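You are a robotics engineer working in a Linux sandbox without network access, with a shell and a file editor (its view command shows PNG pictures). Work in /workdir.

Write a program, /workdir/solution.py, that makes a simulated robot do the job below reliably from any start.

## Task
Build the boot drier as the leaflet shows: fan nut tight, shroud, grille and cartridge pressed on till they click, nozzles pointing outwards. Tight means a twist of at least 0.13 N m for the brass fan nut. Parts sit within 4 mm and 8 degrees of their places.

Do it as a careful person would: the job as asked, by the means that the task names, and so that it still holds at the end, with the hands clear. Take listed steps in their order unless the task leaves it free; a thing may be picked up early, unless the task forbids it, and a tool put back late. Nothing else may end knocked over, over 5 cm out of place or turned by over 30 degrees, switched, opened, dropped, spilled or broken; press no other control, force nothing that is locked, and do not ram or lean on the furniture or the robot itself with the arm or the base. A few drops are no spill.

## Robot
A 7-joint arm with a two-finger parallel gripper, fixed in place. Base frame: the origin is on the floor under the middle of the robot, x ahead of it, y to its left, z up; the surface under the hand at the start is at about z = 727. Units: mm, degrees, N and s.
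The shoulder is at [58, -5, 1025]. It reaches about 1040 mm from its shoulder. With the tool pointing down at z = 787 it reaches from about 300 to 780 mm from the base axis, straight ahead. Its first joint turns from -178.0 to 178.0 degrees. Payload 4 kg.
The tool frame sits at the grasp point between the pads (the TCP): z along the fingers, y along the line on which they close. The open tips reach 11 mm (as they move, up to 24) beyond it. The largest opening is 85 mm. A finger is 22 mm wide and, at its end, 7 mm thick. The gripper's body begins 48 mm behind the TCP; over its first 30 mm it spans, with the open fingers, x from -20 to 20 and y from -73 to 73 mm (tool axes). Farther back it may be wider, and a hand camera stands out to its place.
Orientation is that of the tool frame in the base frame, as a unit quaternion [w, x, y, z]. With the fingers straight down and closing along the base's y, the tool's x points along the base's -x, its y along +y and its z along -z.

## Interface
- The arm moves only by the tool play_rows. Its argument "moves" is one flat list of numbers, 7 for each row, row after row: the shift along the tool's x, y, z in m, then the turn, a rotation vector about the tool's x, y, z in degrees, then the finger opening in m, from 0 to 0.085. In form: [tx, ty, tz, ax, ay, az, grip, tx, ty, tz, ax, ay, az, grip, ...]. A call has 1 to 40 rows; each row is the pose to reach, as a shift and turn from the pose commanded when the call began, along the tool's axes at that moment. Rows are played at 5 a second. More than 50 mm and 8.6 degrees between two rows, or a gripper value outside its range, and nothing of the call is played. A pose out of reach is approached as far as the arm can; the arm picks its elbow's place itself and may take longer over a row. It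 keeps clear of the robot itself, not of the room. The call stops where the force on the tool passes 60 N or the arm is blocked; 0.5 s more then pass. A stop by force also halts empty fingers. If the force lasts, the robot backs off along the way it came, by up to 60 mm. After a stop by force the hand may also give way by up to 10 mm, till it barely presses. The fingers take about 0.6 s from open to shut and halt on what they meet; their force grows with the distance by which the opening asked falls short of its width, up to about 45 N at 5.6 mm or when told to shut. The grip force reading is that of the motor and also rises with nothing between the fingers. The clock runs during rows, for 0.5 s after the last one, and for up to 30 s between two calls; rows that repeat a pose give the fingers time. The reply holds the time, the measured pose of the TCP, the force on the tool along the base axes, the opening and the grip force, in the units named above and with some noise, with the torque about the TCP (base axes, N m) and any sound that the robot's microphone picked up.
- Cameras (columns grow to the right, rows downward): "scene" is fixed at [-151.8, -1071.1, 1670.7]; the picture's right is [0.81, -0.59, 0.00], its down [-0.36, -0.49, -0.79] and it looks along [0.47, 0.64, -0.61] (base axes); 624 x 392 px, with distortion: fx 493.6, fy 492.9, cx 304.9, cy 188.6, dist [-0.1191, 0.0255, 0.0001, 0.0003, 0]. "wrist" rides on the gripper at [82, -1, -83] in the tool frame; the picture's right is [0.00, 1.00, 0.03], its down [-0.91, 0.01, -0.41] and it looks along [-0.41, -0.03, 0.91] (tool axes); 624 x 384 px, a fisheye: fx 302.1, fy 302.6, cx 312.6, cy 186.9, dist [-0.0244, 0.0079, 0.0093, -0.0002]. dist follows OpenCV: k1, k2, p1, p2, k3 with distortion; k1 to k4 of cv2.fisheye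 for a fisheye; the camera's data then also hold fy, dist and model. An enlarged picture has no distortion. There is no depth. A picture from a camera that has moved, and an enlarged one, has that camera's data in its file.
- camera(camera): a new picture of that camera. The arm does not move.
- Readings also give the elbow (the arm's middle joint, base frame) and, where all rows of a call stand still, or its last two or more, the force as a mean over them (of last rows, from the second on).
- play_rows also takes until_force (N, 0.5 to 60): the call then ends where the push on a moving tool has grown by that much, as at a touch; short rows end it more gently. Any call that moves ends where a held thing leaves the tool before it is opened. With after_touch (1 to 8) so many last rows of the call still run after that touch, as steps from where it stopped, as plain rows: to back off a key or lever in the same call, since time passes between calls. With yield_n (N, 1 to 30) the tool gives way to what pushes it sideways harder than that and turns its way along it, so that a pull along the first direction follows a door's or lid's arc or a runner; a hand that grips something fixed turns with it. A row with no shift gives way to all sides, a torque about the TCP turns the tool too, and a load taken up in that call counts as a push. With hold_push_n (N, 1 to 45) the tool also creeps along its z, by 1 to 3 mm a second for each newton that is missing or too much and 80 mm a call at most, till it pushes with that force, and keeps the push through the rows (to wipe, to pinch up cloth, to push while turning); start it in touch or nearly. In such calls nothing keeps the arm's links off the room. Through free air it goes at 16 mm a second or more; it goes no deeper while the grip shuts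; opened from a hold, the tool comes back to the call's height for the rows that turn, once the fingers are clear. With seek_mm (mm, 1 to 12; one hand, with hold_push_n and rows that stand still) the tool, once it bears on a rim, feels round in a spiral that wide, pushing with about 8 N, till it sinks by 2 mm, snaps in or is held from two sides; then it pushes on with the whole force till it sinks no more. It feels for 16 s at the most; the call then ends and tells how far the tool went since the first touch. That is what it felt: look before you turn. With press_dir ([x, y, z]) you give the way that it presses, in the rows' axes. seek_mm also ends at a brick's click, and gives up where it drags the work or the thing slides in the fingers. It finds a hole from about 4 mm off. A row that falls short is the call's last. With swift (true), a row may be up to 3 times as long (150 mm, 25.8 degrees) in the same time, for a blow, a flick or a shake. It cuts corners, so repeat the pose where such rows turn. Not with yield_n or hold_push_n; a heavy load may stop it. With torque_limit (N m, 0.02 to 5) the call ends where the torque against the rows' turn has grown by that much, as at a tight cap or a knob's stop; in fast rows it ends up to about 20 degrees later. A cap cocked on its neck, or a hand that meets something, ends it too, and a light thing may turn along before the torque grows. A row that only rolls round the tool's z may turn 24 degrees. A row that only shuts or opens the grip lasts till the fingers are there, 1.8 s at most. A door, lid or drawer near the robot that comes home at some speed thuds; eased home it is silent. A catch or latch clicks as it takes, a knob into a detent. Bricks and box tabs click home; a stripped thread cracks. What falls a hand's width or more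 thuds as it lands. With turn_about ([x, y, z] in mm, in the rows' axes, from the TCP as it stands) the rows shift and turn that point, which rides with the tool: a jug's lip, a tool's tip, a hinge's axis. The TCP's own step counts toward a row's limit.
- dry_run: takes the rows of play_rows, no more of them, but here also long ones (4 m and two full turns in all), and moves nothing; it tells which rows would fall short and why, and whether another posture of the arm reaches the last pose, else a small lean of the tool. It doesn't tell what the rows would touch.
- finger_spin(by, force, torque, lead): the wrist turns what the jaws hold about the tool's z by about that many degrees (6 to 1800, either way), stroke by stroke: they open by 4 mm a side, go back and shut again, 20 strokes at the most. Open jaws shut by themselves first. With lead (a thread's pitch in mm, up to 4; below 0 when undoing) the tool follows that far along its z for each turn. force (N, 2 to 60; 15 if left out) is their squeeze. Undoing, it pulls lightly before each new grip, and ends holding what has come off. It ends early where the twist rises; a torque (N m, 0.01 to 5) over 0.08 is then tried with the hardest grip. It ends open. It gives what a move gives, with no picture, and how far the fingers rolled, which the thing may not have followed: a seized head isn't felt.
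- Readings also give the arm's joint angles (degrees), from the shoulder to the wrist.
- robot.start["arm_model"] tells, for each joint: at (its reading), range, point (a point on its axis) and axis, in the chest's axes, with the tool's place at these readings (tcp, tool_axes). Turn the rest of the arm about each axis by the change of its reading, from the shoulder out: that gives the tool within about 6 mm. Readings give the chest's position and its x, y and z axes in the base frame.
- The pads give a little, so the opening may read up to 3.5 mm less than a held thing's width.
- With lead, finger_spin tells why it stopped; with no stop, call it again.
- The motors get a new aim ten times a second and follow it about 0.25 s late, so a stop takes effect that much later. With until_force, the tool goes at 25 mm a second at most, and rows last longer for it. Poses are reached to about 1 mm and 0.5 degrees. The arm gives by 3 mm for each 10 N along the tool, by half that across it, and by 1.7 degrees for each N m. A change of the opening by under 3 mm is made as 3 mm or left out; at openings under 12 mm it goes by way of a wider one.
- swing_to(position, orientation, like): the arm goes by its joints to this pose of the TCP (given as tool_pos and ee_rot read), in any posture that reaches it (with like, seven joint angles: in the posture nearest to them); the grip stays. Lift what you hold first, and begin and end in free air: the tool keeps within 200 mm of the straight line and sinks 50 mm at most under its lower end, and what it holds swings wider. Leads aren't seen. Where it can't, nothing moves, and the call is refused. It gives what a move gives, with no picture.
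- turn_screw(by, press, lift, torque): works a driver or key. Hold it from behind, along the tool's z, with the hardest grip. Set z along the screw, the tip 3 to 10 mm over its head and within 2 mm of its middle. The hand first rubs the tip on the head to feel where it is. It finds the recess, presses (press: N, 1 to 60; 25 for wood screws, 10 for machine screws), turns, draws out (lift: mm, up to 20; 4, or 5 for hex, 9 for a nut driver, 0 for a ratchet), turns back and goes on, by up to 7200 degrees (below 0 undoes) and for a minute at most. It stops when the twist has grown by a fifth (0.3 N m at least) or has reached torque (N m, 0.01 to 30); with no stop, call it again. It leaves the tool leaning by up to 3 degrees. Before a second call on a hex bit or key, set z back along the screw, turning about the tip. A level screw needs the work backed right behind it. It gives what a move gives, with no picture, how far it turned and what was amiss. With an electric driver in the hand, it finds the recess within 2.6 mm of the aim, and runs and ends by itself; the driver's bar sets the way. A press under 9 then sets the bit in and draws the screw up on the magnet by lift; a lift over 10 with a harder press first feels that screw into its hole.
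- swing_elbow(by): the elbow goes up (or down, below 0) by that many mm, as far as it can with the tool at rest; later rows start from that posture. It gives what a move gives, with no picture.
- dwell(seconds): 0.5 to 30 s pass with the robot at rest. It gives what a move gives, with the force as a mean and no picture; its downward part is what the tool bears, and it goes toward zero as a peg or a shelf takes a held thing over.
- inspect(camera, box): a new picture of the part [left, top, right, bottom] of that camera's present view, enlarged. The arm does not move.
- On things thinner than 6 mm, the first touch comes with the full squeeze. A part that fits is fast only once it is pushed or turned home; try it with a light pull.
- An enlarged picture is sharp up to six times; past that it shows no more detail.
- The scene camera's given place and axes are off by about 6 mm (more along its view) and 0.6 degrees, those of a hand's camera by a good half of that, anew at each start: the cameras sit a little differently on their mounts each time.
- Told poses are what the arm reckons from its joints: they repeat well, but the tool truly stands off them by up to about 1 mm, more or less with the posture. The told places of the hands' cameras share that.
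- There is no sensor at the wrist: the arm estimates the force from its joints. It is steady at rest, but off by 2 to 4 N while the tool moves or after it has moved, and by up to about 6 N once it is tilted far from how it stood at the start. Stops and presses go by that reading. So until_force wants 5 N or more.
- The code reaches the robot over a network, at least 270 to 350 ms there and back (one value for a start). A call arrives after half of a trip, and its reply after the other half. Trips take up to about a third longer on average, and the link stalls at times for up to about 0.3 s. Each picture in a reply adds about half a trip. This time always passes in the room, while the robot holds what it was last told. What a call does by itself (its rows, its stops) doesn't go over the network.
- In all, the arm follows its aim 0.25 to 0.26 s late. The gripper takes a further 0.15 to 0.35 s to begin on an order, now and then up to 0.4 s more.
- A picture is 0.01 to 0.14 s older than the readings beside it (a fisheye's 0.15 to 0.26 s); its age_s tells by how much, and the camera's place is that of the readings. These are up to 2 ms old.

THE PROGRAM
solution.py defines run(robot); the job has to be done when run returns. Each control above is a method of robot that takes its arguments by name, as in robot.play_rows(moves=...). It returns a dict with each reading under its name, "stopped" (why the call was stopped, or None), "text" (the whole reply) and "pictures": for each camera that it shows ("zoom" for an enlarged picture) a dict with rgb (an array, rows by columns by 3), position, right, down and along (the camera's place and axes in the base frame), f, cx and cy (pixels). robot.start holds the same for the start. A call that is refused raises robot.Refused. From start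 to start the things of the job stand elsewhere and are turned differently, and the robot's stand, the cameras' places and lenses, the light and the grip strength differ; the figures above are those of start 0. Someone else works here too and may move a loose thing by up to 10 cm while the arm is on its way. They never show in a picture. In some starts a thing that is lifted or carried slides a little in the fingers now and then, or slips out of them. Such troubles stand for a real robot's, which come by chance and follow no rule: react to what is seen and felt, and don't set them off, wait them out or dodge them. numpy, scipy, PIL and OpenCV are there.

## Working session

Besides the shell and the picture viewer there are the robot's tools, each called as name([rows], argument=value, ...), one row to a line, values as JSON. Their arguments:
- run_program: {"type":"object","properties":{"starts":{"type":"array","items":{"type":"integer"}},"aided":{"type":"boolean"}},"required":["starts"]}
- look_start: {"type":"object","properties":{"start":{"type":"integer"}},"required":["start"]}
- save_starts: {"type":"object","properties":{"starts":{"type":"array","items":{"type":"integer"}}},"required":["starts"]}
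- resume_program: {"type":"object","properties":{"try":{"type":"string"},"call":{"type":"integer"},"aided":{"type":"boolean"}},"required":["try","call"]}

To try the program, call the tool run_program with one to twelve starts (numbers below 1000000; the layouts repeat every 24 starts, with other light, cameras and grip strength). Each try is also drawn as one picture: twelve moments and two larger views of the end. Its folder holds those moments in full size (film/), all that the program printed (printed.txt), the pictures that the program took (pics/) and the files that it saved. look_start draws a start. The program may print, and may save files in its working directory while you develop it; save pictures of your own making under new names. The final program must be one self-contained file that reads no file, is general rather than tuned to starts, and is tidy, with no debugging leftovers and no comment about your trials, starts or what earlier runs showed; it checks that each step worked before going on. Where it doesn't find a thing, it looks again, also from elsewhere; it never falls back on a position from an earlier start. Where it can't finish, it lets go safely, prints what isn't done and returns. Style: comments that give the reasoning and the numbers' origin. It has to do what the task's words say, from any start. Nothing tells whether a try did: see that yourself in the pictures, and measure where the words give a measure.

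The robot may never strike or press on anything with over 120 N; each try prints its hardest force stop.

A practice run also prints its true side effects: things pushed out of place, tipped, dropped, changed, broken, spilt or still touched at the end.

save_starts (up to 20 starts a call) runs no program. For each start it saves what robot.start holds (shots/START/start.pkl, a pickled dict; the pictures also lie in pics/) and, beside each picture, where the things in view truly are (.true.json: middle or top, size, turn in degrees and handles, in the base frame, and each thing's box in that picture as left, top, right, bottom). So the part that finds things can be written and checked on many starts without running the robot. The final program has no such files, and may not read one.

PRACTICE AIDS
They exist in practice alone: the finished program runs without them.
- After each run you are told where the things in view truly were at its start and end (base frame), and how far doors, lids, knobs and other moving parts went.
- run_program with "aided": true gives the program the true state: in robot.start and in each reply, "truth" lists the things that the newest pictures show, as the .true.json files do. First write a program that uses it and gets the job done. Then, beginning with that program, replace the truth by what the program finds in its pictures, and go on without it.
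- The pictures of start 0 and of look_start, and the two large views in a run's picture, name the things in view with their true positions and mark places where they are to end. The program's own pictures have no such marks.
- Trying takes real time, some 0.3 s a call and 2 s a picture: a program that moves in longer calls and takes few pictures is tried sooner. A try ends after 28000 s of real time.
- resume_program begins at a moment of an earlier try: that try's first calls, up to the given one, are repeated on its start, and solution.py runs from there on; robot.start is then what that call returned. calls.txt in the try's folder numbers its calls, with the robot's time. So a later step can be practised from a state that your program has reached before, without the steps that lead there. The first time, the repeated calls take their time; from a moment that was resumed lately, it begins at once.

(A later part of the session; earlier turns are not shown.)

```bash
cd /workdir && cat src/c_vision.py
```

```text
# ---------------------------------------------------------------------------
# Vision. A thing is found by matching its outline, as seen from all sides,
# against the edges of a picture. It is measured by moving its model until the
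# model's edges lie on those of all pictures that show it.
# ---------------------------------------------------------------------------

# Hue range (degrees) and least saturation of the coloured things, once the table is made grey.
COLOURS = {'orange': (10, 50, 0.30), 'yellow': (30, 70, 0.25), 'wood': (15, 60, 0.15), 'green': (100, 170, 0.25),
           'blue': (175, 230, 0.15), 'purple': (250, 320, 0.20)}
BINS = 8  # directions of an edge
TILE = 16  # a search covers so many cells each way at a time


def ramp(value, zero, one):
    return np.clip((value - zero) / (one - zero), 0, 1)


def sample(image, at):
    at = at.astype(np.float32)
    return cv2.remap(image, at[..., 0], at[..., 1], cv2.INTER_LINEAR, borderMode=cv2.BORDER_REPLICATE)


class View:
    """An enlarged picture of the hand camera, which is free of distortion, and the hand that is in it."""

    def __init__(self, picture, mount_error, white, gripper):
        u, _, vt = np.linalg.svd(np.c_[picture['right'], picture['down'], picture['along']])
        self.told = pose(u @ vt, picture['position'])
        self.frame = self.told @ mount_error
        # The told centre counts from the picture's corner, OpenCV from the middle of the first pixel.
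        self.f, self.centre = picture['f'], np.array([picture['cx'], picture['cy']]) - 0.5
        self.rgb, self.white, self.gripper = np.asarray(picture['rgb']), white, gripper
        self.size = np.array(self.rgb.shape[1::-1])
        self.image = cv2.GaussianBlur(self.rgb.astype(np.float32), (0, 0), 0.8)
        self.grain = np.percentile(np.linalg.norm(self.image[::3, 2:] - self.image[::3, :-2], axis=2), 40) + 0.5
        self.colours = {}

    @property
    def eye(self):
        return self.frame[:3, 3]

    def project(self, points):
        p = apply(inverse(self.frame), points)
        return p[..., :2] / np.maximum(p[..., 2:], 1) * self.f + self.centre

    def rays(self, pixels):
        return unit(np.c_[(pixels - self.centre) / self.f, np.ones(len(pixels))] @ self.frame[:3, :3].T)

    def covers(self, point, radius):
        """Whether a part of this ball is in the picture."""
        distance = length(point - self.eye)
        return distance < 2 * radius or np.all(np.abs(self.project(point) - self.size / 2) < self.size / 2 + radius * self.f / distance)

    def shows(self, points, others=()):
        """Which points are in the picture and behind neither the hand nor one of the other things."""
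        at = self.project(points)
        seen = np.all((at > 3) & (at < self.size - 4), 1)
        sight = unit(points - self.eye)
        for other in (self.gripper, *others):
            way = other.middle - self.eye
            near = seen & (way @ way - (sight @ way) ** 2 < other.kind.shape.radius ** 2)
            if near.any():
                into = inverse(other.pose)
                depth = -0.7 if other is self.gripper else 1.0
                seen[near] = ~other.kind.marks.hides(apply(into, points[near]), apply(into, self.eye), depth)
        return seen

    def inset(self, shape, where, pixels):
        """How far pixels lie inside a shape's silhouette."""
        inset = np.full(len(pixels), -np.inf)
        for corners in shape.hulls:
            hull = cv2.convexHull(self.project(apply(where, corners)).astype(np.float32))[:, 0].astype(float)
            sides = np.roll(hull, -1, 0) - hull
            real = length(sides) > 0.05
            inward = unit(sides[real, ::-1] * (-1, 1))
            inset = np.maximum(inset, np.min(pixels @ inward.T - np.sum(hull[real] * inward, 1), 1, initial=np.inf))
        return inset

    def silhouettes(self, things):
        """A mask of these things and the fingers."""
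        mask = np.zeros(self.size[::-1], np.uint8)
        shown = [(t.kind.shape, t.pose) for t in things if self.covers(t.middle, t.kind.shape.radius)]
        for shape, where in (*shown, (self.gripper.kind.marks, self.gripper.pose)):
            for corners in shape.hulls:
                hull = np.clip(self.project(apply(where, corners)), -3e4, 3e4).astype(np.int32)
                cv2.fillConvexPoly(mask, cv2.convexHull(hull), 1)
        return mask

    def likeness(self, colour):
        """How well each pixel suits a colour, from 0 to 1."""
        if colour not in self.colours:
            hue, saturation, value = cv2.split(cv2.cvtColor((self.image / self.white + 8).astype(np.float32),
                                                            cv2.COLOR_RGB2HSV))
            if colour in COLOURS:
                low, high, least = COLOURS[colour]
                suits = ramp(np.minimum(hue - low, high - hue), -8, 0) * ramp(saturation, least / 2, least)
                # Where the colour's strongest channel is burnt out, hue and saturation say nothing against it.
                # The camera's gain can put that ceiling well below 255.
                channel = self.image[..., round((low + high) / 240) % 3]
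                suits = np.maximum(suits, 0.9 * ramp(channel / max(np.percentile(channel[::3, ::3], 99.8), 200), 0.93, 0.97))
            else:
                suits = ramp(saturation, 0.45, 0.3) if colour else np.ones_like(value)
            self.colours = dict([*self.colours.items(), (colour, suits)][-2:])  # more would fill the memory
        return self.colours[colour]

    def edgels(self):
        """Pixel, unit gradient and strength of each point on an edge of the picture."""
        dx, dy = (cv2.Sobel(self.image, cv2.CV_32F, *order) for order in ((1, 0), (0, 1)))
        y, x = np.nonzero(cv2.Canny(dx.astype(np.int16), dy.astype(np.int16), 8 * self.grain, 16 * self.grain,
                                    L2gradient=True))
        dx, dy = dx[y, x], dy[y, x]
        angle = np.arctan2(2 * np.sum(dx * dy, 1), np.sum(dx * dx - dy * dy, 1)) / 2
        step = np.sqrt(np.sum(dx * dx + dy * dy, 1)) / 4
        return np.c_[x, y].astype(float), np.c_[np.cos(angle), np.sin(angle)], self.strength(step)

    def strength(self, step):
        """The weight, from 0 to 1, of a step in colour across two pixels."""
        return step ** 2 / (step ** 2 + (3 * self.grain) ** 2)

    def contour(self, shape, where, others):
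        p, t = shape.contour(apply(inverse(where), self.eye))
        p, t = apply(where, p), t @ where[:3, :3].T
        # Points that fall together in the picture count once.
        apart = np.unique(np.round(self.project(p) / 2) @ (1, 1e5), return_index=True)[1]
        seen = apart[self.shows(p[apart], others)]
        return p[seen], t[seen]

    def edges_beside(self, shape, where, others, colour, reach):
        """For each visible edge point of a model: the way across, and where the picture has edges along that way."""
        p, t = self.contour(shape, where, others)
        if len(p) < 6:
            return None
        across = unit(np.cross(t, p - self.eye))
        at = self.project(p)
        per_mm, along = self.project(p + across) - at, 2 * unit(self.project(p + t) - at)[:, None]
        pixel = 1 / np.median(length(per_mm))
        last = max(int(reach / pixel), 3) + 2
        offsets = np.arange(-last, last + 1) * pixel
        line = at[:, None] + per_mm[:, None] * offsets[:, None]
        before, here, after = (sample(self.image, line + side * along) for side in (-1, 0, 1))
        mean = (before + here + after) / 3
        step = length(mean[:, 2:] - mean[:, :-2])
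        a, b, c = step[:, :-2], step[:, 1:-1], step[:, 2:]
        askew = length(after - before)[:, 2:-2]
        weights = ((b > a) & (b >= c)) * self.strength(b) * ramp(askew / (b + self.grain), 1.1, 0.6)
        # An edge has the thing's colour on one side; that of the silhouette has it inside, and seldom outside too.
        inset, beside = self.inset(shape, where, np.r_[at, at + unit(per_mm)]).reshape(2, -1)
        outer = inset < 0.1
        suits = sample(self.likeness(colour), line)
        inside, outside = np.where((beside > inset)[:, None], (suits[:, 4:], suits[:, :-4]), (suits[:, :-4], suits[:, 4:]))
        weights *= 0.15 + 0.85 * np.where(outer[:, None], inside * (1 - 0.3 * outside * (colour in COLOURS)),
                                          np.maximum(inside, outside))
        offsets = offsets[2:-2] + pixel * np.clip((c - a) / np.maximum(2 * (2 * b - a - c), 1e-6), -1, 1)
        # Of several edges the boldest draws most.
        pulls = weights * np.sqrt(b / np.max(b * (weights > 0.2) + self.grain, 1, keepdims=True))
        best = np.argsort(-pulls * (1 - 0.5 * np.abs(offsets) / (last * pixel)), 1)[:, :6]
        # An edge just inside the silhouette can't be told from it.
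        clear = outer | (inset > 2.5)
        return [v[clear] for v in (p, across, outer, np.full(len(p), pixel), np.tile(self.frame, (len(p), 1, 1)),
                                   *(np.take_along_axis(v, best, 1) for v in (offsets, weights, pulls)))]


class Match:
    """The visible edge points of a model at one pose, each with the picture's edges beside it (offsets in mm)."""

    def __init__(self, kind, where, views, others, reach, shape=None):
        self.pivot = apply(where, kind.shape.middle)
        parts = [[np.zeros((0, *size)) for size in ((3,), (3,), (), (), (4, 4), (6,), (6,), (6,))]]
        for view in views:
            if view.covers(self.pivot, 0.7 * kind.shape.radius):
                parts.append(view.edges_beside(shape or kind.shape, where, others, kind.colour, reach))
        self.gather(filter(None, parts))

    def gather(self, parts):
        self.columns = [np.concatenate(column) for column in zip(*parts)]
        self.points, self.across, self.outer, self.pixel, self.frames, self.offsets, self.weights, self.pulls = self.columns
        # How each point moves across its edge as the thing shifts (mm) and turns (degrees) about its middle.
        self.slopes = np.c_[self.across, np.radians(np.cross(self.points - self.pivot, self.across))]

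    def joined(self, others):
        """This match and some others, as if all were of one thing."""
        whole = copy.copy(self)
        whole.gather(match.columns for match in (self, *others))
        return whole

    def agreement(self, moved=0.0, blur=0.3):
        """For each point: how well it lies on an edge."""
        width = np.hypot(blur, 0.8 * self.pixel)[:, None]
        return np.max(self.weights * np.exp(-0.5 * ((self.offsets - np.reshape(moved, (-1, 1))) / width) ** 2), 1)

    def score(self, moved=0.0, blur=0.3):
        """The share of the model's edges that the pictures show. Inner ones are often faint and count half."""
        counts = 0.5 + 0.5 * self.outer
        return counts @ self.agreement(moved, blur) / (counts.sum() + 8)

    def evidence(self, blur=0.3):
        """Grows with each point on an edge and falls with each that finds none: this compares rival poses."""
        return np.sum(self.agreement(blur=blur) - 0.2 - 0.15 * self.outer)

    def solve(self, slopes, blurs, trust, drift):
        """The change that brings the points onto edges, drawn ever more narrowly to the nearest ones.

        `trust` is the information matrix of what was known before, `drift` the change made since.
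        """
        change = np.zeros(slopes.shape[1])
        for blur in blurs:
            width = np.hypot(blur, 0.5 * self.pixel)
            pull = self.pulls * np.exp(-0.5 * ((self.offsets - (slopes @ change)[:, None]) / width[:, None]) ** 2)
            total = pull.sum(1) + 1e-9
            # Neighbours on one edge err alike, so about four of them make one measurement.
            weight = total / (total + 0.3) / width ** 2 / 4
            change = np.linalg.solve(slopes.T @ (slopes * weight[:, None]) + trust,
                                     slopes.T @ (weight * np.sum(pull * self.offsets, 1) / total) - trust @ drift)
        return change


def moved(where, pivot, change):
    where = shift(*change[:3]) @ turn_about(pivot, change[3:6]) @ where
    return shift(*where[:3, 3]) @ turn(*rotation_vector(where))  # built anew, so that rounding errors don't pile up


def doubt(shifts, turns, axes=np.eye(3), lever=(0, 0, 0)):
    """The information matrix for these standard deviations along and about some axes, at a lever from the middle."""
    there = np.eye(6)
    there[:3, 3:] = np.radians(np.cross(np.eye(3), lever)).T
    scaled = np.kron(np.eye(2), axes.T) @ there / np.r_[np.broadcast_to(shifts, 3), np.broadcast_to(turns, 3)][:, None]
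    return scaled.T @ scaled


LEVEL = doubt(10, (0.05, 0.05, 10))  # for what lies flat


def fit(kind, where, views, others=(), reaches=(6, 3, 1.5), trust=doubt(10, 15), shape=None, riders=()):
    """Moves a model onto the edges within each reach in turn. Gives its pose and its score.

    `riders` are pairs of a kind and a pose on the model: things that move with it, and whose edges count too.
    """
    drift, score = np.zeros(6), 0.0
    for reach in reaches:
        group = [Thing(rider, where @ offset) for rider, offset in riders]
        match = Match(kind, where, views, [*others, *group], reach, shape).joined(
            Match(thing.kind, thing.pose, views, [Thing(kind, where), *others, *set(group) - {thing}], reach) for thing in group)
        change = match.solve(match.slopes, reach * np.array([0.5, 0.5, 0.4, 0.3, 0.25, 0.2, 0.15]), trust, drift)
        where, drift, score = moved(where, match.pivot, change), drift + change, match.score(match.slopes @ change)
    return where, score


def best_fit(kind, starts, *details):
    return max((fit(kind, start, *details) for start in starts), key=lambda found: found[1])


def calibrate(scene, views, error):
    """Finds how the camera truly sits on its mount: only then do views from far and near agree on the mat and the base."""
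    things, drift = (scene.mat, scene.base), np.zeros(18)
    trust = linalg.block_diag(LEVEL, doubt(20, 5), doubt((4, 4, 6), 0.5))
    for reach in (12, 10, 8, 6, 4, 3, 3, 2, 1.5):
        matches = [Match(t.kind, t.pose, views, scene.things(t), reach, t.kind.shape if reach > 6 else t.kind.marks) for t in things]
        both = matches[0].joined(matches[1:])
        lever = np.radians(np.cross(both.points - both.frames[:, :3, 3], both.across))
        mount = np.hstack([-np.einsum('nij,ni->nj', both.frames[:, :3, :3], v) for v in (both.across, lever)])
        slopes = np.c_[linalg.block_diag(*(match.slopes for match in matches)), mount]
        change = both.solve(slopes, reach * np.array([0.5, 0.5, 0.4, 0.3, 0.25, 0.2]), trust, drift)
        for thing, match, own in zip(things, matches, change.reshape(3, 6)):
            thing.pose, thing.score = moved(thing.pose, match.pivot, own), match.score()
        error, drift = error @ shift(*change[12:15]) @ turn(*change[15:]), drift + change
        for view in views:
            view.frame = view.told @ error
    return error


@functools.lru_cache(None)
def templates(kind, lean):
    """The kind's outline from every side within `lean` of its top and at every roll, on a grid of cells.

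    Gives a sparse matrix with one row for each, their rotations into the camera's axes, the size
    of a cell and the number of cells from the middle to the border.
    """
    shape, count, side = kind.shape, 48, 14
    cell = shape.radius / (side - 1.5)
    turns, columns, runs = [], [], []
    for polar in np.arange(0, lean + 1, 15 if kind.folds == ROUND else 18):
        round_about = 360 / kind.folds if kind.folds else 0
        for azimuth in spaced(0, round_about, 20 / max(np.sin(np.radians(polar)), 0.01)):
            camera = shift(*shape.middle) @ turn(z=azimuth) @ turn(y=polar) @ shift(z=450) @ turn(x=180)
            p, t = shape.contour(camera[:3, 3])
            run = np.cumsum(length(np.cross(t, camera[:3, 2])))
            some = np.searchsorted(run, spaced(0, run[-1], run[-1] / count))
            a, b = ((q[:, 0] + 1j * q[:, 1]) * 450 / q[:, 2] / cell
                    for q in (apply(inverse(camera), p[some] + ahead * t[some]) for ahead in (0, 1)))
            for roll in spaced(0, 360, 10 if kind.folds else 10 / max(np.sin(np.radians(polar)), 0.01)):
                spin = np.exp(1j * np.radians(roll))
                x, y = (np.clip(np.round(part(a * spin)), -side, side) + side for part in (np.real, np.imag))
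                way = np.round(np.angle((b - a) * spin) / np.pi * BINS) % BINS
                columns.append((way * (2 * side + 1) + y) * (2 * side + 1) + x)
                turns.append((turn(z=roll) @ inverse(camera))[:3, :3])
                runs.append(run[-1])
    rows = np.repeat(np.arange(len(turns)), count)
    # A side with few edges is the more easily matched by chance, so it counts for less.
    worth = np.repeat((np.array(runs) / max(runs)) ** 0.3 / count, count).astype(np.float32)
    matrix = sparse.csr_matrix((worth, (rows, np.concatenate(columns).astype(int))),
                               (len(turns), BINS * (2 * side + 1) ** 2))
    return matrix, np.array(turns), cell, side


def loose_edges(view, colour, known):
    """Rays to both ends, and the strength, of each bit of edge in that colour which no known thing explains."""
    at, normal, strength = view.edgels
    x, y = at.astype(int).T
    strength = strength * cv2.dilate(view.likeness(colour), None, iterations=2)[y, x]
    explained = view.silhouettes(thing for thing in known if thing.kind not in (MAT, BASE, DISH))
    for thing in known:
        if view.covers(thing.middle, thing.kind.shape.radius):
            p, t = view.contour(thing.kind.shape, thing.pose, ())
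            cv2.polylines(explained, np.round(view.project(np.stack([p - 2 * t, p + 2 * t], 1))).astype(np.int32), False, 1)
    keep = (strength > 0.25) & (cv2.dilate(explained, None)[y, x] == 0)
    return view.rays(at[keep]), view.rays(at[keep] + normal[keep, ::-1] * (-1, 1)), strength[keep]


def match_tile(kind, lean, view, edges, middle):
    """The poses near a point at which the kind's outline suits the loose edges best, with their scores."""
    matrix, turns, cell, side = templates(kind, lean)
    distance = np.linalg.norm(middle - view.eye)
    axes = turn(*aligning(view.frame[:3, 2], middle - view.eye))[:3, :3] @ view.frame[:3, :3]
    width = TILE + 2 * side
    near = edges[0] @ axes[:, 2] > np.cos(0.72 * width * cell / distance)
    edges = [values[near] for values in edges]
    a, b = ((rays @ axes[:, :2]) / (rays @ axes[:, 2:]) * distance / cell for rays in edges[:2])
    index = np.round(a + width // 2).astype(int)
    inside = np.all((index >= 0) & (index < width), 1)
    way = np.round(np.arctan2(*(b - a)[inside].T[::-1]) / np.pi * BINS).astype(int) % BINS
    field = np.zeros((BINS, width, width), np.float32)
    np.maximum.at(field, (way, index[inside, 1], index[inside, 0]), edges[2][inside])
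    if field.max(0).sum() < 35:
        return []
    # The templates are coarse, so an edge also counts a little in the next direction and the next cell.
    for axis in range(3):
        field = np.maximum(field, 0.6 * ndimage.maximum_filter1d(field, 3, axis, mode='nearest' if axis else 'wrap'))
    # In a tangle of edges every outline finds some, so the tangle's own level is taken off.
    field -= 0.6 * ndimage.uniform_filter(field.mean(0), 5)
    windows = np.lib.stride_tricks.sliding_window_view(field, (TILE, TILE), (1, 2))
    scores = matrix @ windows.reshape(-1, TILE * TILE)
    cells, best = scores.argmax(1), scores.max(1)
    found = []
    for i in np.argsort(-best)[:25]:
        if best[i] > max(0.3, 0.75 * best.max()):
            place = middle + axes[:, :2] @ (np.array(divmod(cells[i], TILE)[::-1]) - TILE // 2) * cell
            found.append((best[i], pose(axes @ turns[i], place) @ shift(*-kind.shape.middle), view))
    return found


def proposals(kind, views, known, level, lean=180, within=lambda points: True):
    """Rough poses of a kind, best first, wherever the views show loose edges near a level."""
    found, stride, tiles = [], TILE * templates(kind, lean)[2], {}
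    for view in views:
        edges = loose_edges(view, kind.colour, known)
        rays = edges[0][edges[0][:, 2] < -0.3]
        spots = view.eye + rays * (level - view.eye[2]) / rays[:, 2:]
        spots = spots[np.broadcast_to(within(spots), len(spots))]
        around = [np.round(spots[:, :2] / stride + step) @ (1, 1j) for step in itertools.product((-0.3, 0.3), repeat=2)]
        for tile, count in zip(*np.unique(around, return_counts=True)):
            if count > 30:
                tiles.setdefault((tile.real * stride, tile.imag * stride, level), []).append((view, edges))
    for middle, seen in tiles.items():
        # The two views that have the tile nearest to their middle will do.
        for view, edges in sorted(seen, key=lambda s: length(s[0].project(middle) - s[0].size * (0.5, 0.45)))[:2]:
            found += match_tile(kind, lean, view, edges, np.array(middle))
    return sorted(found, key=lambda f: -f[0])


def difference(kind, A, B):
    """Distance and angle between two poses of a kind, but for its symmetry."""
    distance = np.linalg.norm(apply(A, kind.shape.middle) - apply(B, kind.shape.middle))
    if kind.folds == ROUND:
        return distance, angle_between(A[:3, 2], B[:3, 2])
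    return distance, min(gap(A @ turn(z=360 * k / kind.folds), B)[1] for k in range(kind.folds))


def in_depth(kind, where, eye, views, others, span):
    """Slides a pose along the line of sight of the view that proposed it until the other views agree."""
    match = Match(kind, where, views, others, 0.7 * span)
    way = unit(match.pivot - eye)
    blur = kind.shape.radius / 30 + 0.5
    score, depth = max((match.score(match.across @ way * depth, blur) - 0.02 * abs(depth) / span, depth)
                       for depth in spaced(-span, span, blur))
    return shift(*way * depth) @ where, score
```

```bash
cd /workdir && cat src/d_scene.py src/e_arm.py | cut -c1-200 | head -c 29900
```

```text
# ---------------------------------------------------------------------------
# The scene: what is known of the things on the table.
# ---------------------------------------------------------------------------

# Scores of a match. A thing that is there gets 0.5 to 0.85; clutter seldom gets more than 0.35.
SURE, LIKELY = 0.55, 0.38
# The room in which strangers are mapped: its lowest corner (z over the mat), its cells and their number.
MAP_CORNER, MAP_CELL, MAP_SIZE = np.array([0, -900, 10]), np.array([15, 15, 30]), (84, 121, 16)
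TALLEST_STRANGER = 12  # layers of the map, or 340 mm


def levelled(kind, where, within):
    """The pose laid flat on the nearest face, if that lies within so many degrees."""
    up = where[2, :3]
    faces = [*np.eye(3), *-np.eye(3)] if kind.folds else [UP, -UP, unit(up * (1, 1, 0))]
    face = max(faces, key=lambda f: f @ up)
    if angle_between(face, up) > within:
        return where
    return turn_about(apply(where, kind.shape.middle), aligning(where[:3, :3] @ face, UP)) @ where


def credit(thing, views, others):
    """From 0 to 1: whether the thing has its kind's colour all over, and more than one view shows most of it."""
    suits, skin = [np.zeros(1)], thing.skin[::3]
    for view in views:
        if view.covers(thing.middle, 0):
            x, y = view.project(skin[view.shows(skin, others)]).round().astype(int).T
            bright = view.image[y, x].mean(1) / np.median(view.image[::16, ::16])
            shade = {'light': ramp(bright, 0.7, 1.1), 'dark': ramp(bright, 1.3, 0.9)}.get(thing.kind.colour, 1)
            suits.append(view.likeness(thing.kind.colour)[y, x] * shade)
    suits = np.concatenate(suits)
    return ramp(suits.mean(), 0.4, 0.75) * ramp(len(suits) / len(skin), 0.2, 1.5)


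def overlap(a, b):
    """Whether two things claim the same room."""
    apart = np.linalg.norm(a.middle - b.middle)
    return apart < 15 or apart < a.kind.shape.radius + b.kind.shape.radius and np.mean(a.distance(b.skin) < -1) > 0.04


def best_rough(kind, poses, views):
    """The pose that suits views best which may be some mm off, as a thing; None if none does."""
    found = [Thing(kind, where, Match(kind, where, views, (), 8).score(blur=3)) for where in poses]
    return max((thing for thing in found if thing.score > LIKELY), key=lambda thing: thing.score, default=None)


def find_base(views, level):
    """The base, which stands near that level. Only its middle tells its ends apart, so both ways round are tried."""
    poses = []
    for _, where, view in proposals(BASE, views, [], level + DECK, lean=40)[:3]:
        for yaw in (0, 180):
            start, _ = in_depth(BASE, levelled(BASE, where, 50) @ turn(z=yaw), view.eye, views, (), 60)
            poses.append(fit(BASE, start, views, (), (20, 12, 8, 4))[0])
    return best_rough(BASE, poses, views)


def find_mat(views, base):
    """The mat has nearly the table's colour, so it is found by a rack, from which it runs under the base."""
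    poses = []
    for rack in RACKS:
        for _, where, view in proposals(rack, views, [], base.pose[2, 3] + rack.shape.middle[2], lean=40)[:3]:
            where, _ = in_depth(rack, levelled(rack, where, 50), view.eye, views, (), 20)
            where, _ = fit(rack, where, views, (), (12, 8, 4), LEVEL)
            where = min((where @ turn_about(rack.shape.middle, (0, 0, yaw)) for yaw in (0, 180)), key=lambda T: gap(T, base.pose)[0])
            # The rows of holes, and what stands in them, can put that find off by a good part of a rack, or on the other rack.
            for x, y in ((1, 0), (0, 0.7), (0.5, 0)):
                where = max((where @ shift(x * far, y * far) for far in range(-120, 121, 10)),
                            key=lambda T: Match(MAT, T, views, (), 12).score(blur=4))
            poses += [fit(MAT, where @ turn(z=yaw), views, (), (15, 10, 6), LEVEL)[0] for yaw in (0, 180)]
    return best_rough(MAT, poses, views)


class Scene:
    def __init__(self, mat, base):
        self.mat, self.base, self.parts = mat, base, []
        self.strangers = np.full(MAP_SIZE, 100.0)
        self.hints = []  # finds that were too poor to be believed
        self.lost = []  # parts as they were last believed to be, before they went missing
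        self.failures = []  # poses of the tool at which a grip went wrong

    @property
    def level(self):
        return self.mat.pose[2, 3]

    def things(self, *but):
        return [thing for thing in (self.mat, self.base, *self.parts) if thing not in but]

    def loose(self, kind):
        return [part for part in self.parts if part.kind is kind and not part.built_in]

    def doubtful(self):
        return [part for part in self.parts if part.score < SURE and not part.built_in]

    def missing(self, kind):
        return kind.count - sum(part.kind is kind for part in self.parts)

    def forget(self, part):
        self.parts.remove(part)
        self.lost.append(part)

    def move(self, thing, where):
        """Corrects a thing's pose. The base takes along all that is on it."""
        for part in [part for part in self.parts if thing is self.base and self.on_base(part)]:
            part.pose = where @ inverse(thing.pose) @ part.pose
        thing.pose = where

    def over_base(self, points):
        return np.all(np.abs(apply(inverse(self.base.pose), points)[..., :2]) < BASE.shape.bounds[1][:2] + 10, -1)

    def on_base(self, part):
        return self.over_base(part.middle) and apply(inverse(self.base.pose), part.skin)[:, 2].min() > DECK - 10

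    def topmost(self, part):
        """The last of the parts that are built in one on another from this one up."""
        stack = [other for other in self.parts if part.built_in and other.built_in and length((other.pose - part.pose)[:2, 3]) < 20]
        return max(stack, key=lambda other: other.pose[2, 3], default=part)

    def height(self, points):
        """How far points are from the mat or the table."""
        slab = MAT.shape.solids[0]
        return np.minimum(slab.own_distance(apply(slab.into @ inverse(self.mat.pose), points)),
                          points[..., 2] - self.level + MAT_HEIGHT)

    def from_mat(self, points):
        """How far points lie beside the mat."""
        return length(np.maximum(np.abs(apply(inverse(self.mat.pose), points)[..., :2]) - np.divide(MAT_SIZE, 2), 0))

    def holes(self, things):
        """The poses in which a spigot can stand: in the racks, in the base's sockets and in the ducts among these things."""
        return [*(self.mat.pose @ RACK_HOLES), *(self.base.pose @ SOCKETS @ shift(z=SOCKET_TOP - SPIGOT)),
                *(duct.pose @ shift(z=duct.kind.height - SPIGOT) for duct in things if duct.kind in (LONG, SHORT))]

    def footing(self, thing, others):
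        """1 if the thing can rest where it is seen, 0 if nothing known props it up, -1 if it is sunk in."""
        skin = thing.skin
        clear = self.height(skin)
        if clear.min() < -4:
            return -1
        if any(gap(hole, thing.pose)[0] < 6 for hole in self.holes(others)):
            return 1
        for other in others:
            if np.linalg.norm(other.middle - thing.middle) < other.kind.shape.radius + thing.kind.shape.radius:
                clear = np.minimum(clear, other.distance(skin))
        if np.mean(clear < -4) > 0.03:
            return -1
        feet = skin[clear < 3.5, :2].astype(np.float32)
        return int(len(feet) > 0 and cv2.pointPolygonTest(cv2.convexHull(feet), skin.mean(0)[:2].tolist(), True) > -6)

    def best_of(self, kind, rough, views, others):
        """Fits several rough poses of one thing and gives the thing that explains the most, if any."""
        starts, radius = [], kind.shape.radius
        for where, eye in rough:
            # A thing's outline looks much alike from its two ends.
            flipped = where @ turn_about(kind.shape.middle, (180, 0, 0))
            for start in (levelled(kind, where, 25), levelled(kind, flipped, 25), where):
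                if start[2, 2] > 0.99 or start[:3, 2] @ where[:3, 2] > 0 or len(starts) == 1:
                    if not any(np.all(np.less(difference(kind, start, s), (radius / 4, 10))) for s, _ in starts):
                        starts.append((start, eye))
            if len(starts) >= 10:
                break
        # A rough pose may be sunk into what it lies on, so that must not hide it yet.
        parts, ranked = [o for o in others if o.kind not in (MAT, BASE)], []
        for start, eye in starts:
            where, score = in_depth(kind, start, eye, views, parts, 24)
            flat = np.allclose(levelled(kind, where, 25), where)
            sunk = -min(self.height(apply(where, kind.shape.corners)).min(), 0)
            ranked.append((score + 0.08 * flat - 0.015 * sunk, where, flat))
        ranked.sort(key=lambda r: -r[0])
        most, best, fitted = -np.inf, None, []
        for score, where, flat in ranked[:6]:
            if score < max(0.28, 0.7 * ranked[0][0]):
                break
            trust = doubt(10, (0.5, 0.5, 15) if flat else 15)
            where, _ = fit(kind, where, views, parts, (radius / 7 + 1, radius / 10 + 1), trust)
            if any(np.all(np.less(difference(kind, where, other), (1.5, 3))) for other in fitted):
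                continue
            fitted.append(where)
            if kind is NUT and where[2, 2] < 0:  # its two ends are alike
                where = where @ turn_about(kind.shape.middle, (180, 0, 0))
            thing = Thing(kind, *fit(kind, where, views, others, (radius / 10 + 1, radius / 20 + 1, 2)))
            footing = self.footing(thing, others)
            evidence = Match(kind, thing.pose, views, others, 2).evidence() * (1 if footing else 0.6)
            thing.score = (thing.score - 0.1 * (1 - footing)) * credit(thing, views, others)
            if footing >= 0 and evidence > most:
                most, best = evidence, thing
        return best

    def in_holes(self, kind, views, others):
        """The things that stand in holes, where too little of their outline shows for a search."""
        for hole in self.holes(others) if kind in PEGS else ():
            poses = [hole @ turn(z=90 * k) for k in range(4 // kind.folds)]
            scores = [Match(kind, where, views, others, 6).score(blur=2.5) for where in poses]
            if max(scores) > 0.3:
                thing = Thing(kind, *fit(kind, poses[np.argmax(scores)], views, others, (6, 4, 2), doubt(2, 3)))
                thing.score *= credit(thing, views, others)
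                yield thing

    def admit(self, thing):
        """Takes in a new find unless a better one claims its room, or its kind has enough better ones."""
        rivals = [part for part in self.parts if overlap(thing, part)]
        over = thing.middle + [(thing.kind.shape.radius + 35) * UP]
        if self.from_strangers(over)[0] < 0:  # it may be a pattern on a taller thing, so it needs a closer look
            thing.score = min(thing.score, SURE - 0.01)
        if thing.score > LIKELY and all(thing.score > rival.score and not rival.built_in for rival in rivals):
            self.parts = [part for part in self.parts if part not in rivals] + [thing]
            if self.missing(thing.kind) < 0:
                self.parts.remove(min(self.loose(thing.kind), key=lambda part: part.score))
            self.lost = [part for part in self.lost if self.missing(part.kind)]
        elif thing.score > LIKELY / 3 and not rivals:
            self.hints.append(thing)

    def find(self, kind, views, level, within):
        """Searches the views for things of a kind that lie about at a level, while any is missing or doubtful."""
        def wanted():
            return self.missing(kind) + sum(part.kind is kind for part in self.doubtful())

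        for thing in self.in_holes(kind, views, self.things(*self.doubtful())) if wanted() else ():
            self.admit(thing)
        if not wanted():
            return
        rough, tries, known = [], 8 + 4 * wanted(), self.things(*self.doubtful())
        for _, where, view in proposals(kind, views, known, level + 0.7 * kind.shape.middle[2], within=within):
            way = apply(where, kind.shape.middle) - view.eye
            lowest = np.min(kind.shape.skin @ where[2, :3]) + where[2, 3]
            rough.append((shift(*way * (level - lowest) / way[2]) @ where, view.eye))
        spots = np.reshape([apply(where, kind.shape.middle)[:2] for where, _ in rough], (-1, 2))
        left, groups = np.ones(len(rough), bool), []
        while left.any() and len(groups) < 120:
            near = left & (length(spots - spots[left][0]) < 0.4 * kind.shape.radius + 4)
            left &= ~near
            groups.append(list(itertools.compress(rough, near)))
        if kind in (NUT, CARTRIDGE):  # in one view, floor tiles and labels match so small an outline; in all of them they don't
            groups.sort(key=lambda group: -max(in_depth(kind, levelled(kind, where, 25), eye, views, (), 12)[1]
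                                               for where, eye in group[:2]))
        while groups and tries > 0 and wanted():
            thing = self.best_of(kind, groups.pop(0), views, self.things(*self.doubtful()))
            tries -= 1 if thing else 0.25
            if thing:
                self.admit(thing)

    def update(self, views, within):
        """Measures anew the loose parts that two of the views show, forgets those that are gone and seeks the rest."""
        for part in [part for part in self.parts if not part.built_in]:
            others = self.things(part)
            if sum(view.shows(part.skin[::5], others).mean() > 0.7 for view in views) >= 2:
                part.pose, score = fit(part.kind, part.pose, views, others, (5, 3, 2), doubt(3, 4))
                # Glare can hide the colour, so that is not held against a part that was sure.
                part.score = (score - 0.1 * (1 - self.footing(part, others))) * (part.score > SURE or credit(part, views, others))
                if part.score < LIKELY:
                    self.forget(part)
        for height, kind in itertools.product((0, DECK), PARTS):
            self.find(kind, views, self.level + height, self.over_base if height else within)
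        for nut in self.loose(NUT):  # it is too small to show a slight tilt
            nut.pose = levelled(NUT, nut.pose, 15)

    def bare(self, view):
        """A mask of what is surely no stranger: the kit, and the table as far as it runs from the mat with no edge."""
        x, y = view.project(view.eye + 100 * loose_edges(view, None, [self.mat])[0]).round().astype(int).T
        known = view.silhouettes(self.things())
        fences = known.copy()
        fences[y, x] = 1
        _, labels, facts, _ = cv2.connectedComponentsWithStats(1 - cv2.dilate(fences, None, iterations=4), connectivity=4)
        ring = apply(self.mat.pose, outline(np.divide(MAT_SIZE, 2) + 25, 30, 5)[0] - MAT_HEIGHT * UP)
        x, y = view.project(ring[view.shows(ring)]).round().astype(int).T
        table = np.bincount(labels[y, x], view.likeness('grey')[y, x], len(facts)) > 5
        table &= facts[:, cv2.CC_STAT_AREA] > 3000
        table[0] = False
        bare = cv2.dilate(table[labels].astype(np.uint8), None, iterations=5) | cv2.dilate(known, None, iterations=12)
        return bare > cv2.dilate(view.silhouettes([]), None, iterations=13)

    def map_strangers(self, views):
        """Carves out the room that the leaflet and other things may fill: all that no view looks through."""
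        points = np.indices(MAP_SIZE).reshape(3, -1).T * MAP_CELL + MAP_CORNER + self.level * UP
        covered, seen, free = np.zeros((3, len(points)), bool)
        for view in views:
            inside = np.flatnonzero(view.shows(points) & (points[:, 2] < view.eye[2] - 100))
            shown = inside[view.shows(points[inside], self.things(self.mat))]
            x, y = view.project(points[shown]).round().astype(int).T
            covered[inside], seen[shown], free[shown[self.bare(view)[y, x]]] = True, True, True
        # Things stand on the table, so all is free above a free point. Between the mat and the robot stands nothing.
        filled = (seen | ~covered).reshape(MAP_SIZE) & ~np.logical_or.accumulate(free.reshape(MAP_SIZE), 2)
        corners = np.vstack([apply(self.mat.pose, MAT.shape.corners)[:, :2], (0, 500), (0, -500)])
        beyond = np.ones(MAP_SIZE[1::-1], np.uint8)
        cv2.fillConvexPoly(beyond, cv2.convexHull(((corners - MAP_CORNER[:2]) / MAP_CELL[:2]).round().astype(np.int32)), 0)
        filled = ndimage.binary_opening(filled & (beyond.T > 0)[..., None], np.ones((2, 2, 1)))
        filled[..., TALLEST_STRANGER:] = False
        outside, inside = (ndimage.distance_transform_edt(f, MAP_CELL) for f in (~filled, filled))
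        self.strangers = outside - np.maximum(inside - MAP_CELL[0], 0) - MAP_CELL[0] / 2

    def from_strangers(self, points):
        """How far points are from where something may be. A lost part counts as long as it is not found elsewhere."""
        cells = (points - MAP_CORNER - self.level * UP) / MAP_CELL
        mapped = ndimage.map_coordinates(self.strangers, cells.T, order=1, mode='nearest')
        return np.min([mapped, *(part.distance(points) for part in self.lost)], 0)

    def in_the_open(self, points):
        """Which points lie near the mat and not within a tall stranger: the leaflet is full of pictures of parts."""
        return (self.from_mat(points) < 250) & (self.from_strangers(points * (1, 1, 0) + (self.level + 130) * UP) > -13)


# ---------------------------------------------------------------------------
# The arm and its camera.
# ---------------------------------------------------------------------------

# From the arm's model: shoulder, link lengths and joint ranges. Its small sideways offsets are left out.
SHOULDER = np.array([60.0, 0.0, 1024.8])
UPPER_ARM, FOREARM, HAND_LENGTH = 420.8, 314.4, 309.5
JOINT_LOW = np.array([-175, -126, -175, 2, -175, -117, -175])
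JOINT_HIGH = np.array([175, 126, 175, 145, 175, 117, 175])
STRIDES = np.array([1, 1, 1, 1, 1, 1, 2])  # the last joint swings least about, so it may take longer steps
SWIVELS = np.arange(-60, 61, 15)
LIGHT = 3  # N; a lighter push is lost in the error of the arm's estimate
BENT = 15  # with a straighter wrist the fifth and seventh joints line up, and the robot can't steer them apart


def bends(about_z, about_y):
    """Rotation matrices for turns about z and then about the new y."""
    a, b = np.broadcast_arrays(np.radians(about_z), np.radians(about_y))
    ca, sa, cb, sb = np.cos(a), np.sin(a), np.cos(b), np.sin(b)
    return np.stack([ca * cb, -sa, ca * sb, sa * cb, ca, sa * sb, -sb, 0 * a, cb], -1).reshape(*a.shape, 3, 3)


def forward(joints):
    """The tool's pose and the elbow's place at these joint angles."""
    upper, lower, wrist, roll = bends([joints[0], -joints[2], -joints[4], 180 - joints[6]], [*joints[1::2], 0])
    elbow, axes = SHOULDER + UPPER_ARM * upper[:, 2], upper @ lower @ wrist @ roll
    return pose(axes, elbow + FOREARM * upper @ lower[:, 2] + HAND_LENGTH * axes[:, 2]), elbow


def compliance(joints):
    """How the tool gives to a force, in mm for each N. As measured in presses: 1100 N m a radian at the big joints, and 0.35 all round."""
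    levers = np.array([(forward(joints + step)[0] - forward(joints)[0])[:3, 3] / np.radians(0.1) for step in 0.1 * np.eye(7)[:4]])
    return levers.T @ levers / 1.1e6 + 0.35 * np.eye(3)


def postures(tool, margin=10):
    """Rows of joint angles that reach a pose with the elbow up, each joint that far inside its range."""
    wrist = tool[:3, 3] - HAND_LENGTH * tool[:3, 2] - SHOULDER
    span = np.linalg.norm(wrist)
    if not 240 < span < UPPER_ARM + FOREARM - 1:
        return np.zeros((0, 7))
    along = (span ** 2 + UPPER_ARM ** 2 - FOREARM ** 2) / (2 * span)
    side, swivel = unit(np.cross(UP, wrist)), np.radians(SWIVELS)[:, None]
    elbow = unit(wrist) * along + np.sqrt(UPPER_ARM ** 2 - along ** 2) * (
        np.cos(swivel) * np.cross(unit(wrist), side) + np.sin(swivel) * side)
    ahead = np.where(elbow[:, :2] @ wrist[:2] < 0, -1, 1)
    q1, q2 = np.degrees([np.arctan2(ahead * elbow[:, 1], ahead * elbow[:, 0]), ahead * np.arccos(elbow[:, 2] / UPPER_ARM)])
    upper = bends(q1, q2)
    lower = np.einsum('nij,ni->nj', upper, unit(wrist - elbow))
    q3, q4 = np.degrees([-np.arctan2(lower[:, 1], lower[:, 0]), np.arccos(lower[:, 2])])
    m = (upper @ bends(-q3, q4)).transpose(0, 2, 1) @ tool[:3, :3] * (-1, -1, 1)
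    rows = np.vstack([np.c_[q1, q2, q3, q4, np.degrees(np.c_[-np.arctan2(s * m[:, 1, 2], s * m[:, 0, 2]),
                                                             s * np.arccos(np.clip(m[:, 2, 2], -1, 1)),
                                                             -np.arctan2(s * m[:, 2, 1], -s * m[:, 2, 0])])]
                      for s in (1, -1)])
    return rows[np.all((rows > JOINT_LOW + margin) & (rows < JOINT_HIGH - margin), 1) & (np.abs(rows[:, 5]) > BENT)]


def awkwardness(joints):
    """A cost for an elbow turned aside or back towards the mast, joints near their ends and a wrist bent backwards."""
    room = np.minimum(joints - JOINT_LOW, JOINT_HIGH - joints)
    return (np.abs(joints[..., 2]) / 60 + 2 * ramp(joints[..., 1], 0, -15) + np.sum(ramp(room, 35, 5) ** 2, -1)
            + 0.7 * ramp(joints[..., 5], 2 * BENT, BENT))


def nearest_posture(tool, joints, margin=10):
    rows = postures(tool, margin)
    return rows[np.argmin(np.linalg.norm(rows - joints, axis=1))] if len(rows) else None


def joint_path(start, end, step):
    """Postures on the way from one to another, a step apart at most.

    Where the wrist passes through straight, all other joints stand still.
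    """
    corners, path = [start, end], []
    if start[5] * end[5] < 0:
        straight = start + (end - start) * start[5] / (start[5] - end[5])
        corners[1:1] = [straight + BENT * np.sign(corner[5]) * np.eye(7)[5] for corner in corners]
    for a, b in itertools.pairwise(corners):
        path.extend(np.linspace(a, b, 2 + int(np.max(np.abs(b - a) / STRIDES) / step))[1:])
    return path


class Arm:
    def __init__(self, robot):
        self.robot, self.asked_opening, self.sounds = robot, 85.0, []
        self.read(robot.start)
        self.aim = self.pose
        self.lens = lens = robot.start['pictures']['wrist']
        self.mount = inverse(self.pose) @ pose(np.c_[lens['right'], lens['down'], lens['along']], lens['position'])
        self.mount_error, self.white = np.eye(4), np.ones(3)

    def read(self, reply):
        w, *xyz = reply['ee_rot']
        self.pose = pose(Rotation.from_quat([*xyz, w]).as_matrix(), reply['tool_pos'])
        self.joints, self.opening = np.array(reply['joint angles'], float), reply['opening']
        self.torque, self.at_rest = np.array(reply['ft_torque'], float), False
        if reply.get('heard'):
            self.sounds.append(str(reply['heard']))
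        return reply

    def heard_click(self):
        return any('snap' in sound or 'click' in sound for sound in self.sounds)

    def rest(self, seconds=0.5):
        """Lets the arm settle: a picture is up to 0.26 s older than the pose that comes with it."""
        if not self.at_rest:
            self.read(self.robot.dwell(seconds=seconds))
            self.at_rest = True

    def play(self, poses, **options):
        """Plays poses as rows, which count from the pose that was last commanded: the aim."""
        steps = [inverse(self.aim) @ T for T in poses]
        rows = [[*step[:3, 3] / 1000, *rotation_vector(step), self.asked_opening / 1000] for step in steps]
        reply = self.read(self.robot.play_rows(moves=np.round(rows, 6).ravel().tolist(), **options))
        if reply['stopped']:
            # The aim is left on the rows' line, as far along as the tool got.
            way = poses[-1][:3, 3] - self.aim[:3, 3]
            self.aim = blend(self.aim, poses[-1], np.clip((self.pose - self.aim)[:3, 3] @ way / (way @ way + 1e-9), 0, 1))
        else:
            self.aim = poses[-1]
        return reply

    def line(self, goal, speed=100, **options):
        """Goes straight to a pose at so many mm a second (five rows). Tells what stopped it, if anything."""
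        distance, angle = gap(self.aim, goal)
        count = int(np.clip(np.ceil(max(5 * distance / speed, angle / 6)), 1, 40))
        reply = self.play([blend(self.aim, goal, (i + 1) / count) for i in range(count)], **options)
        # In free air the tool is within about 1 mm of the aim. If not, the robot has shifted the aim by itself.
        if (reply['stopped'] or not options) and np.any(np.greater(gap(self.aim, self.pose), (1.8, 1))):
            self.aim = self.pose
        return reply['stopped']

    def press(self, way, forces, limit=np.inf, seconds=1, wriggle=0, about=UP, **options):
        """Pushes along a direction with each force in turn, till it clicks or the tool has gone beyond a limit.

        Meanwhile it can turn to and fro by `wriggle` degrees about a point, which frees a part that jams.
        It eases off in the end, which also brings the aim back to the tool.
        """
        start, give, pushed = self.pose, compliance(self.joints) @ way, LIGHT
        # The arm does not give along the push. Unless the aim goes aside with it, a third of the force acts sideways.
        aside = np.zeros(3) if 'seek_mm' in options else give - way * (give @ way)
        own_way, angles = (way @ self.aim[:3, :3]).round(4).tolist(), wriggle * np.sin(np.linspace(0, 2 * np.pi, 5 * seconds))
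        for force in forces:
            # The robot holds 45 N at most by itself; more comes from setting the aim deeper.
            step, holding = (give, {}) if force > 45 else (aside, dict(hold_push_n=force, press_dir=own_way))
            rows = [shift(*step * (force - pushed)) @ turn_about(about, angle * way) @ self.aim for angle in angles]
            stopped = self.play(rows, **holding, **options)['stopped']
            pushed = LIGHT if stopped else force  # a stop takes the push away
            if stopped or self.heard_click() or (self.pose - start)[:3, 3] @ way > limit:
                break
        self.play([shift(*aside * (LIGHT - pushed) * min(i / 4, 1)) @ self.aim for i in range(1, 13)], hold_push_n=LIGHT, press_dir=own_way)
        self.aim = self.pose

    def relax(self):
        """Brings the aim back to where the tool has been held up, so that it doesn't spring on when it lets go."""
        if gap(self.aim, self.pose)[0] > 1.2:
            self.play([self.pose])

    def jaws(self, opening):
        self.asked_opening = float(np.clip(opening, 0, 85))
        return self.play([self.aim])

    def hop(self, goal, joints):
        """One short swing. Now and then the robot finds no way for one; rows do as well where the wrist is far from its limits."""
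        x, y, z, w = Rotation.from_matrix(goal[:3, :3]).as_quat().tolist()
        try:
            reply = self.read(self.robot.swing_to(position=goal[:3, 3].tolist(), orientation=[w, x, y, z], like=joints.tolist()))
        except self.robot.Refused:
            path = np.linspace(self.joints, joints, 41)
            if path[:, 5].min() < 2 * BENT or np.abs(path[:, 6]).max() > 150:
                raise
            reply = self.play([*(forward(step)[0] for step in path[1:-1]), goal])
        self.aim = self.pose if reply['stopped'] else goal
        return reply

    def swing(self, origin, goal, joints):
        """Goes by the joints, in pieces, so that the robot can't choose a way of its own. Tells what stopped it, if anything."""
        path = [origin, *joint_path(origin, joints, 50)]
        for before, after in itertools.pairwise(path):
            start = self.pose
            if before[5] * after[5] < 0:  # only the wrist is to move, so this counts from the true joints
                like = self.joints + after - before
                reply = self.hop(shift(*(start - forward(self.joints)[0])[:3, 3]) @ forward(like)[0], like)
            else:
                reply = self.hop(goal if after is path[-1] else forward(after)[0], after)
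            if reply['stopped']:
                return reply['stopped']
            if length(reply['wrist_force']) > 12:  # in free air the estimate errs by 10 N at most
                self.line(blend(self.aim, start, 25 / max(gap(self.aim, start)[0], 25)))
                return 'the hand has met something on its way'
        return None

    def picture(self, point, radius):
        """A view of a ball round a point. The fisheye is near enough equiangular for choosing the box."""
        self.rest()
        p = apply(inverse(self.pose @ self.mount @ self.mount_error), point)
        middle = unit(p[:2]) * np.radians(angle_between(p, UP)) * self.lens['f'] + (self.lens['cx'], self.lens['cy'])
        size = np.array(np.shape(self.lens['rgb'])[1::-1])
        half = np.clip(self.lens['f'] * np.arctan(radius / np.linalg.norm(p)), 40, size[1] / 2)
        middle = np.clip(middle, half, size - half)
        reply = self.robot.inspect(camera='wrist', box=np.r_[middle - half, middle + half].round().astype(int).tolist())
        return View(reply['pictures']['zoom'], self.mount_error, self.white, Thing(hand(round(self.opening)), self.pose))

    def looking(self, eye, point, heading):
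        """The tool's pose that puts the camera at `eye` with the point 12 degrees over its axis, clear of the fingers."""
        along = unit(np.subtract(point, eye))
        right = unit(np.cross(along, turn(z=heading)[:3, 0]))
        return pose(np.c_[right, np.cross(along, right), along], eye) @ turn(x=-12) @ inverse(self.mount)
```

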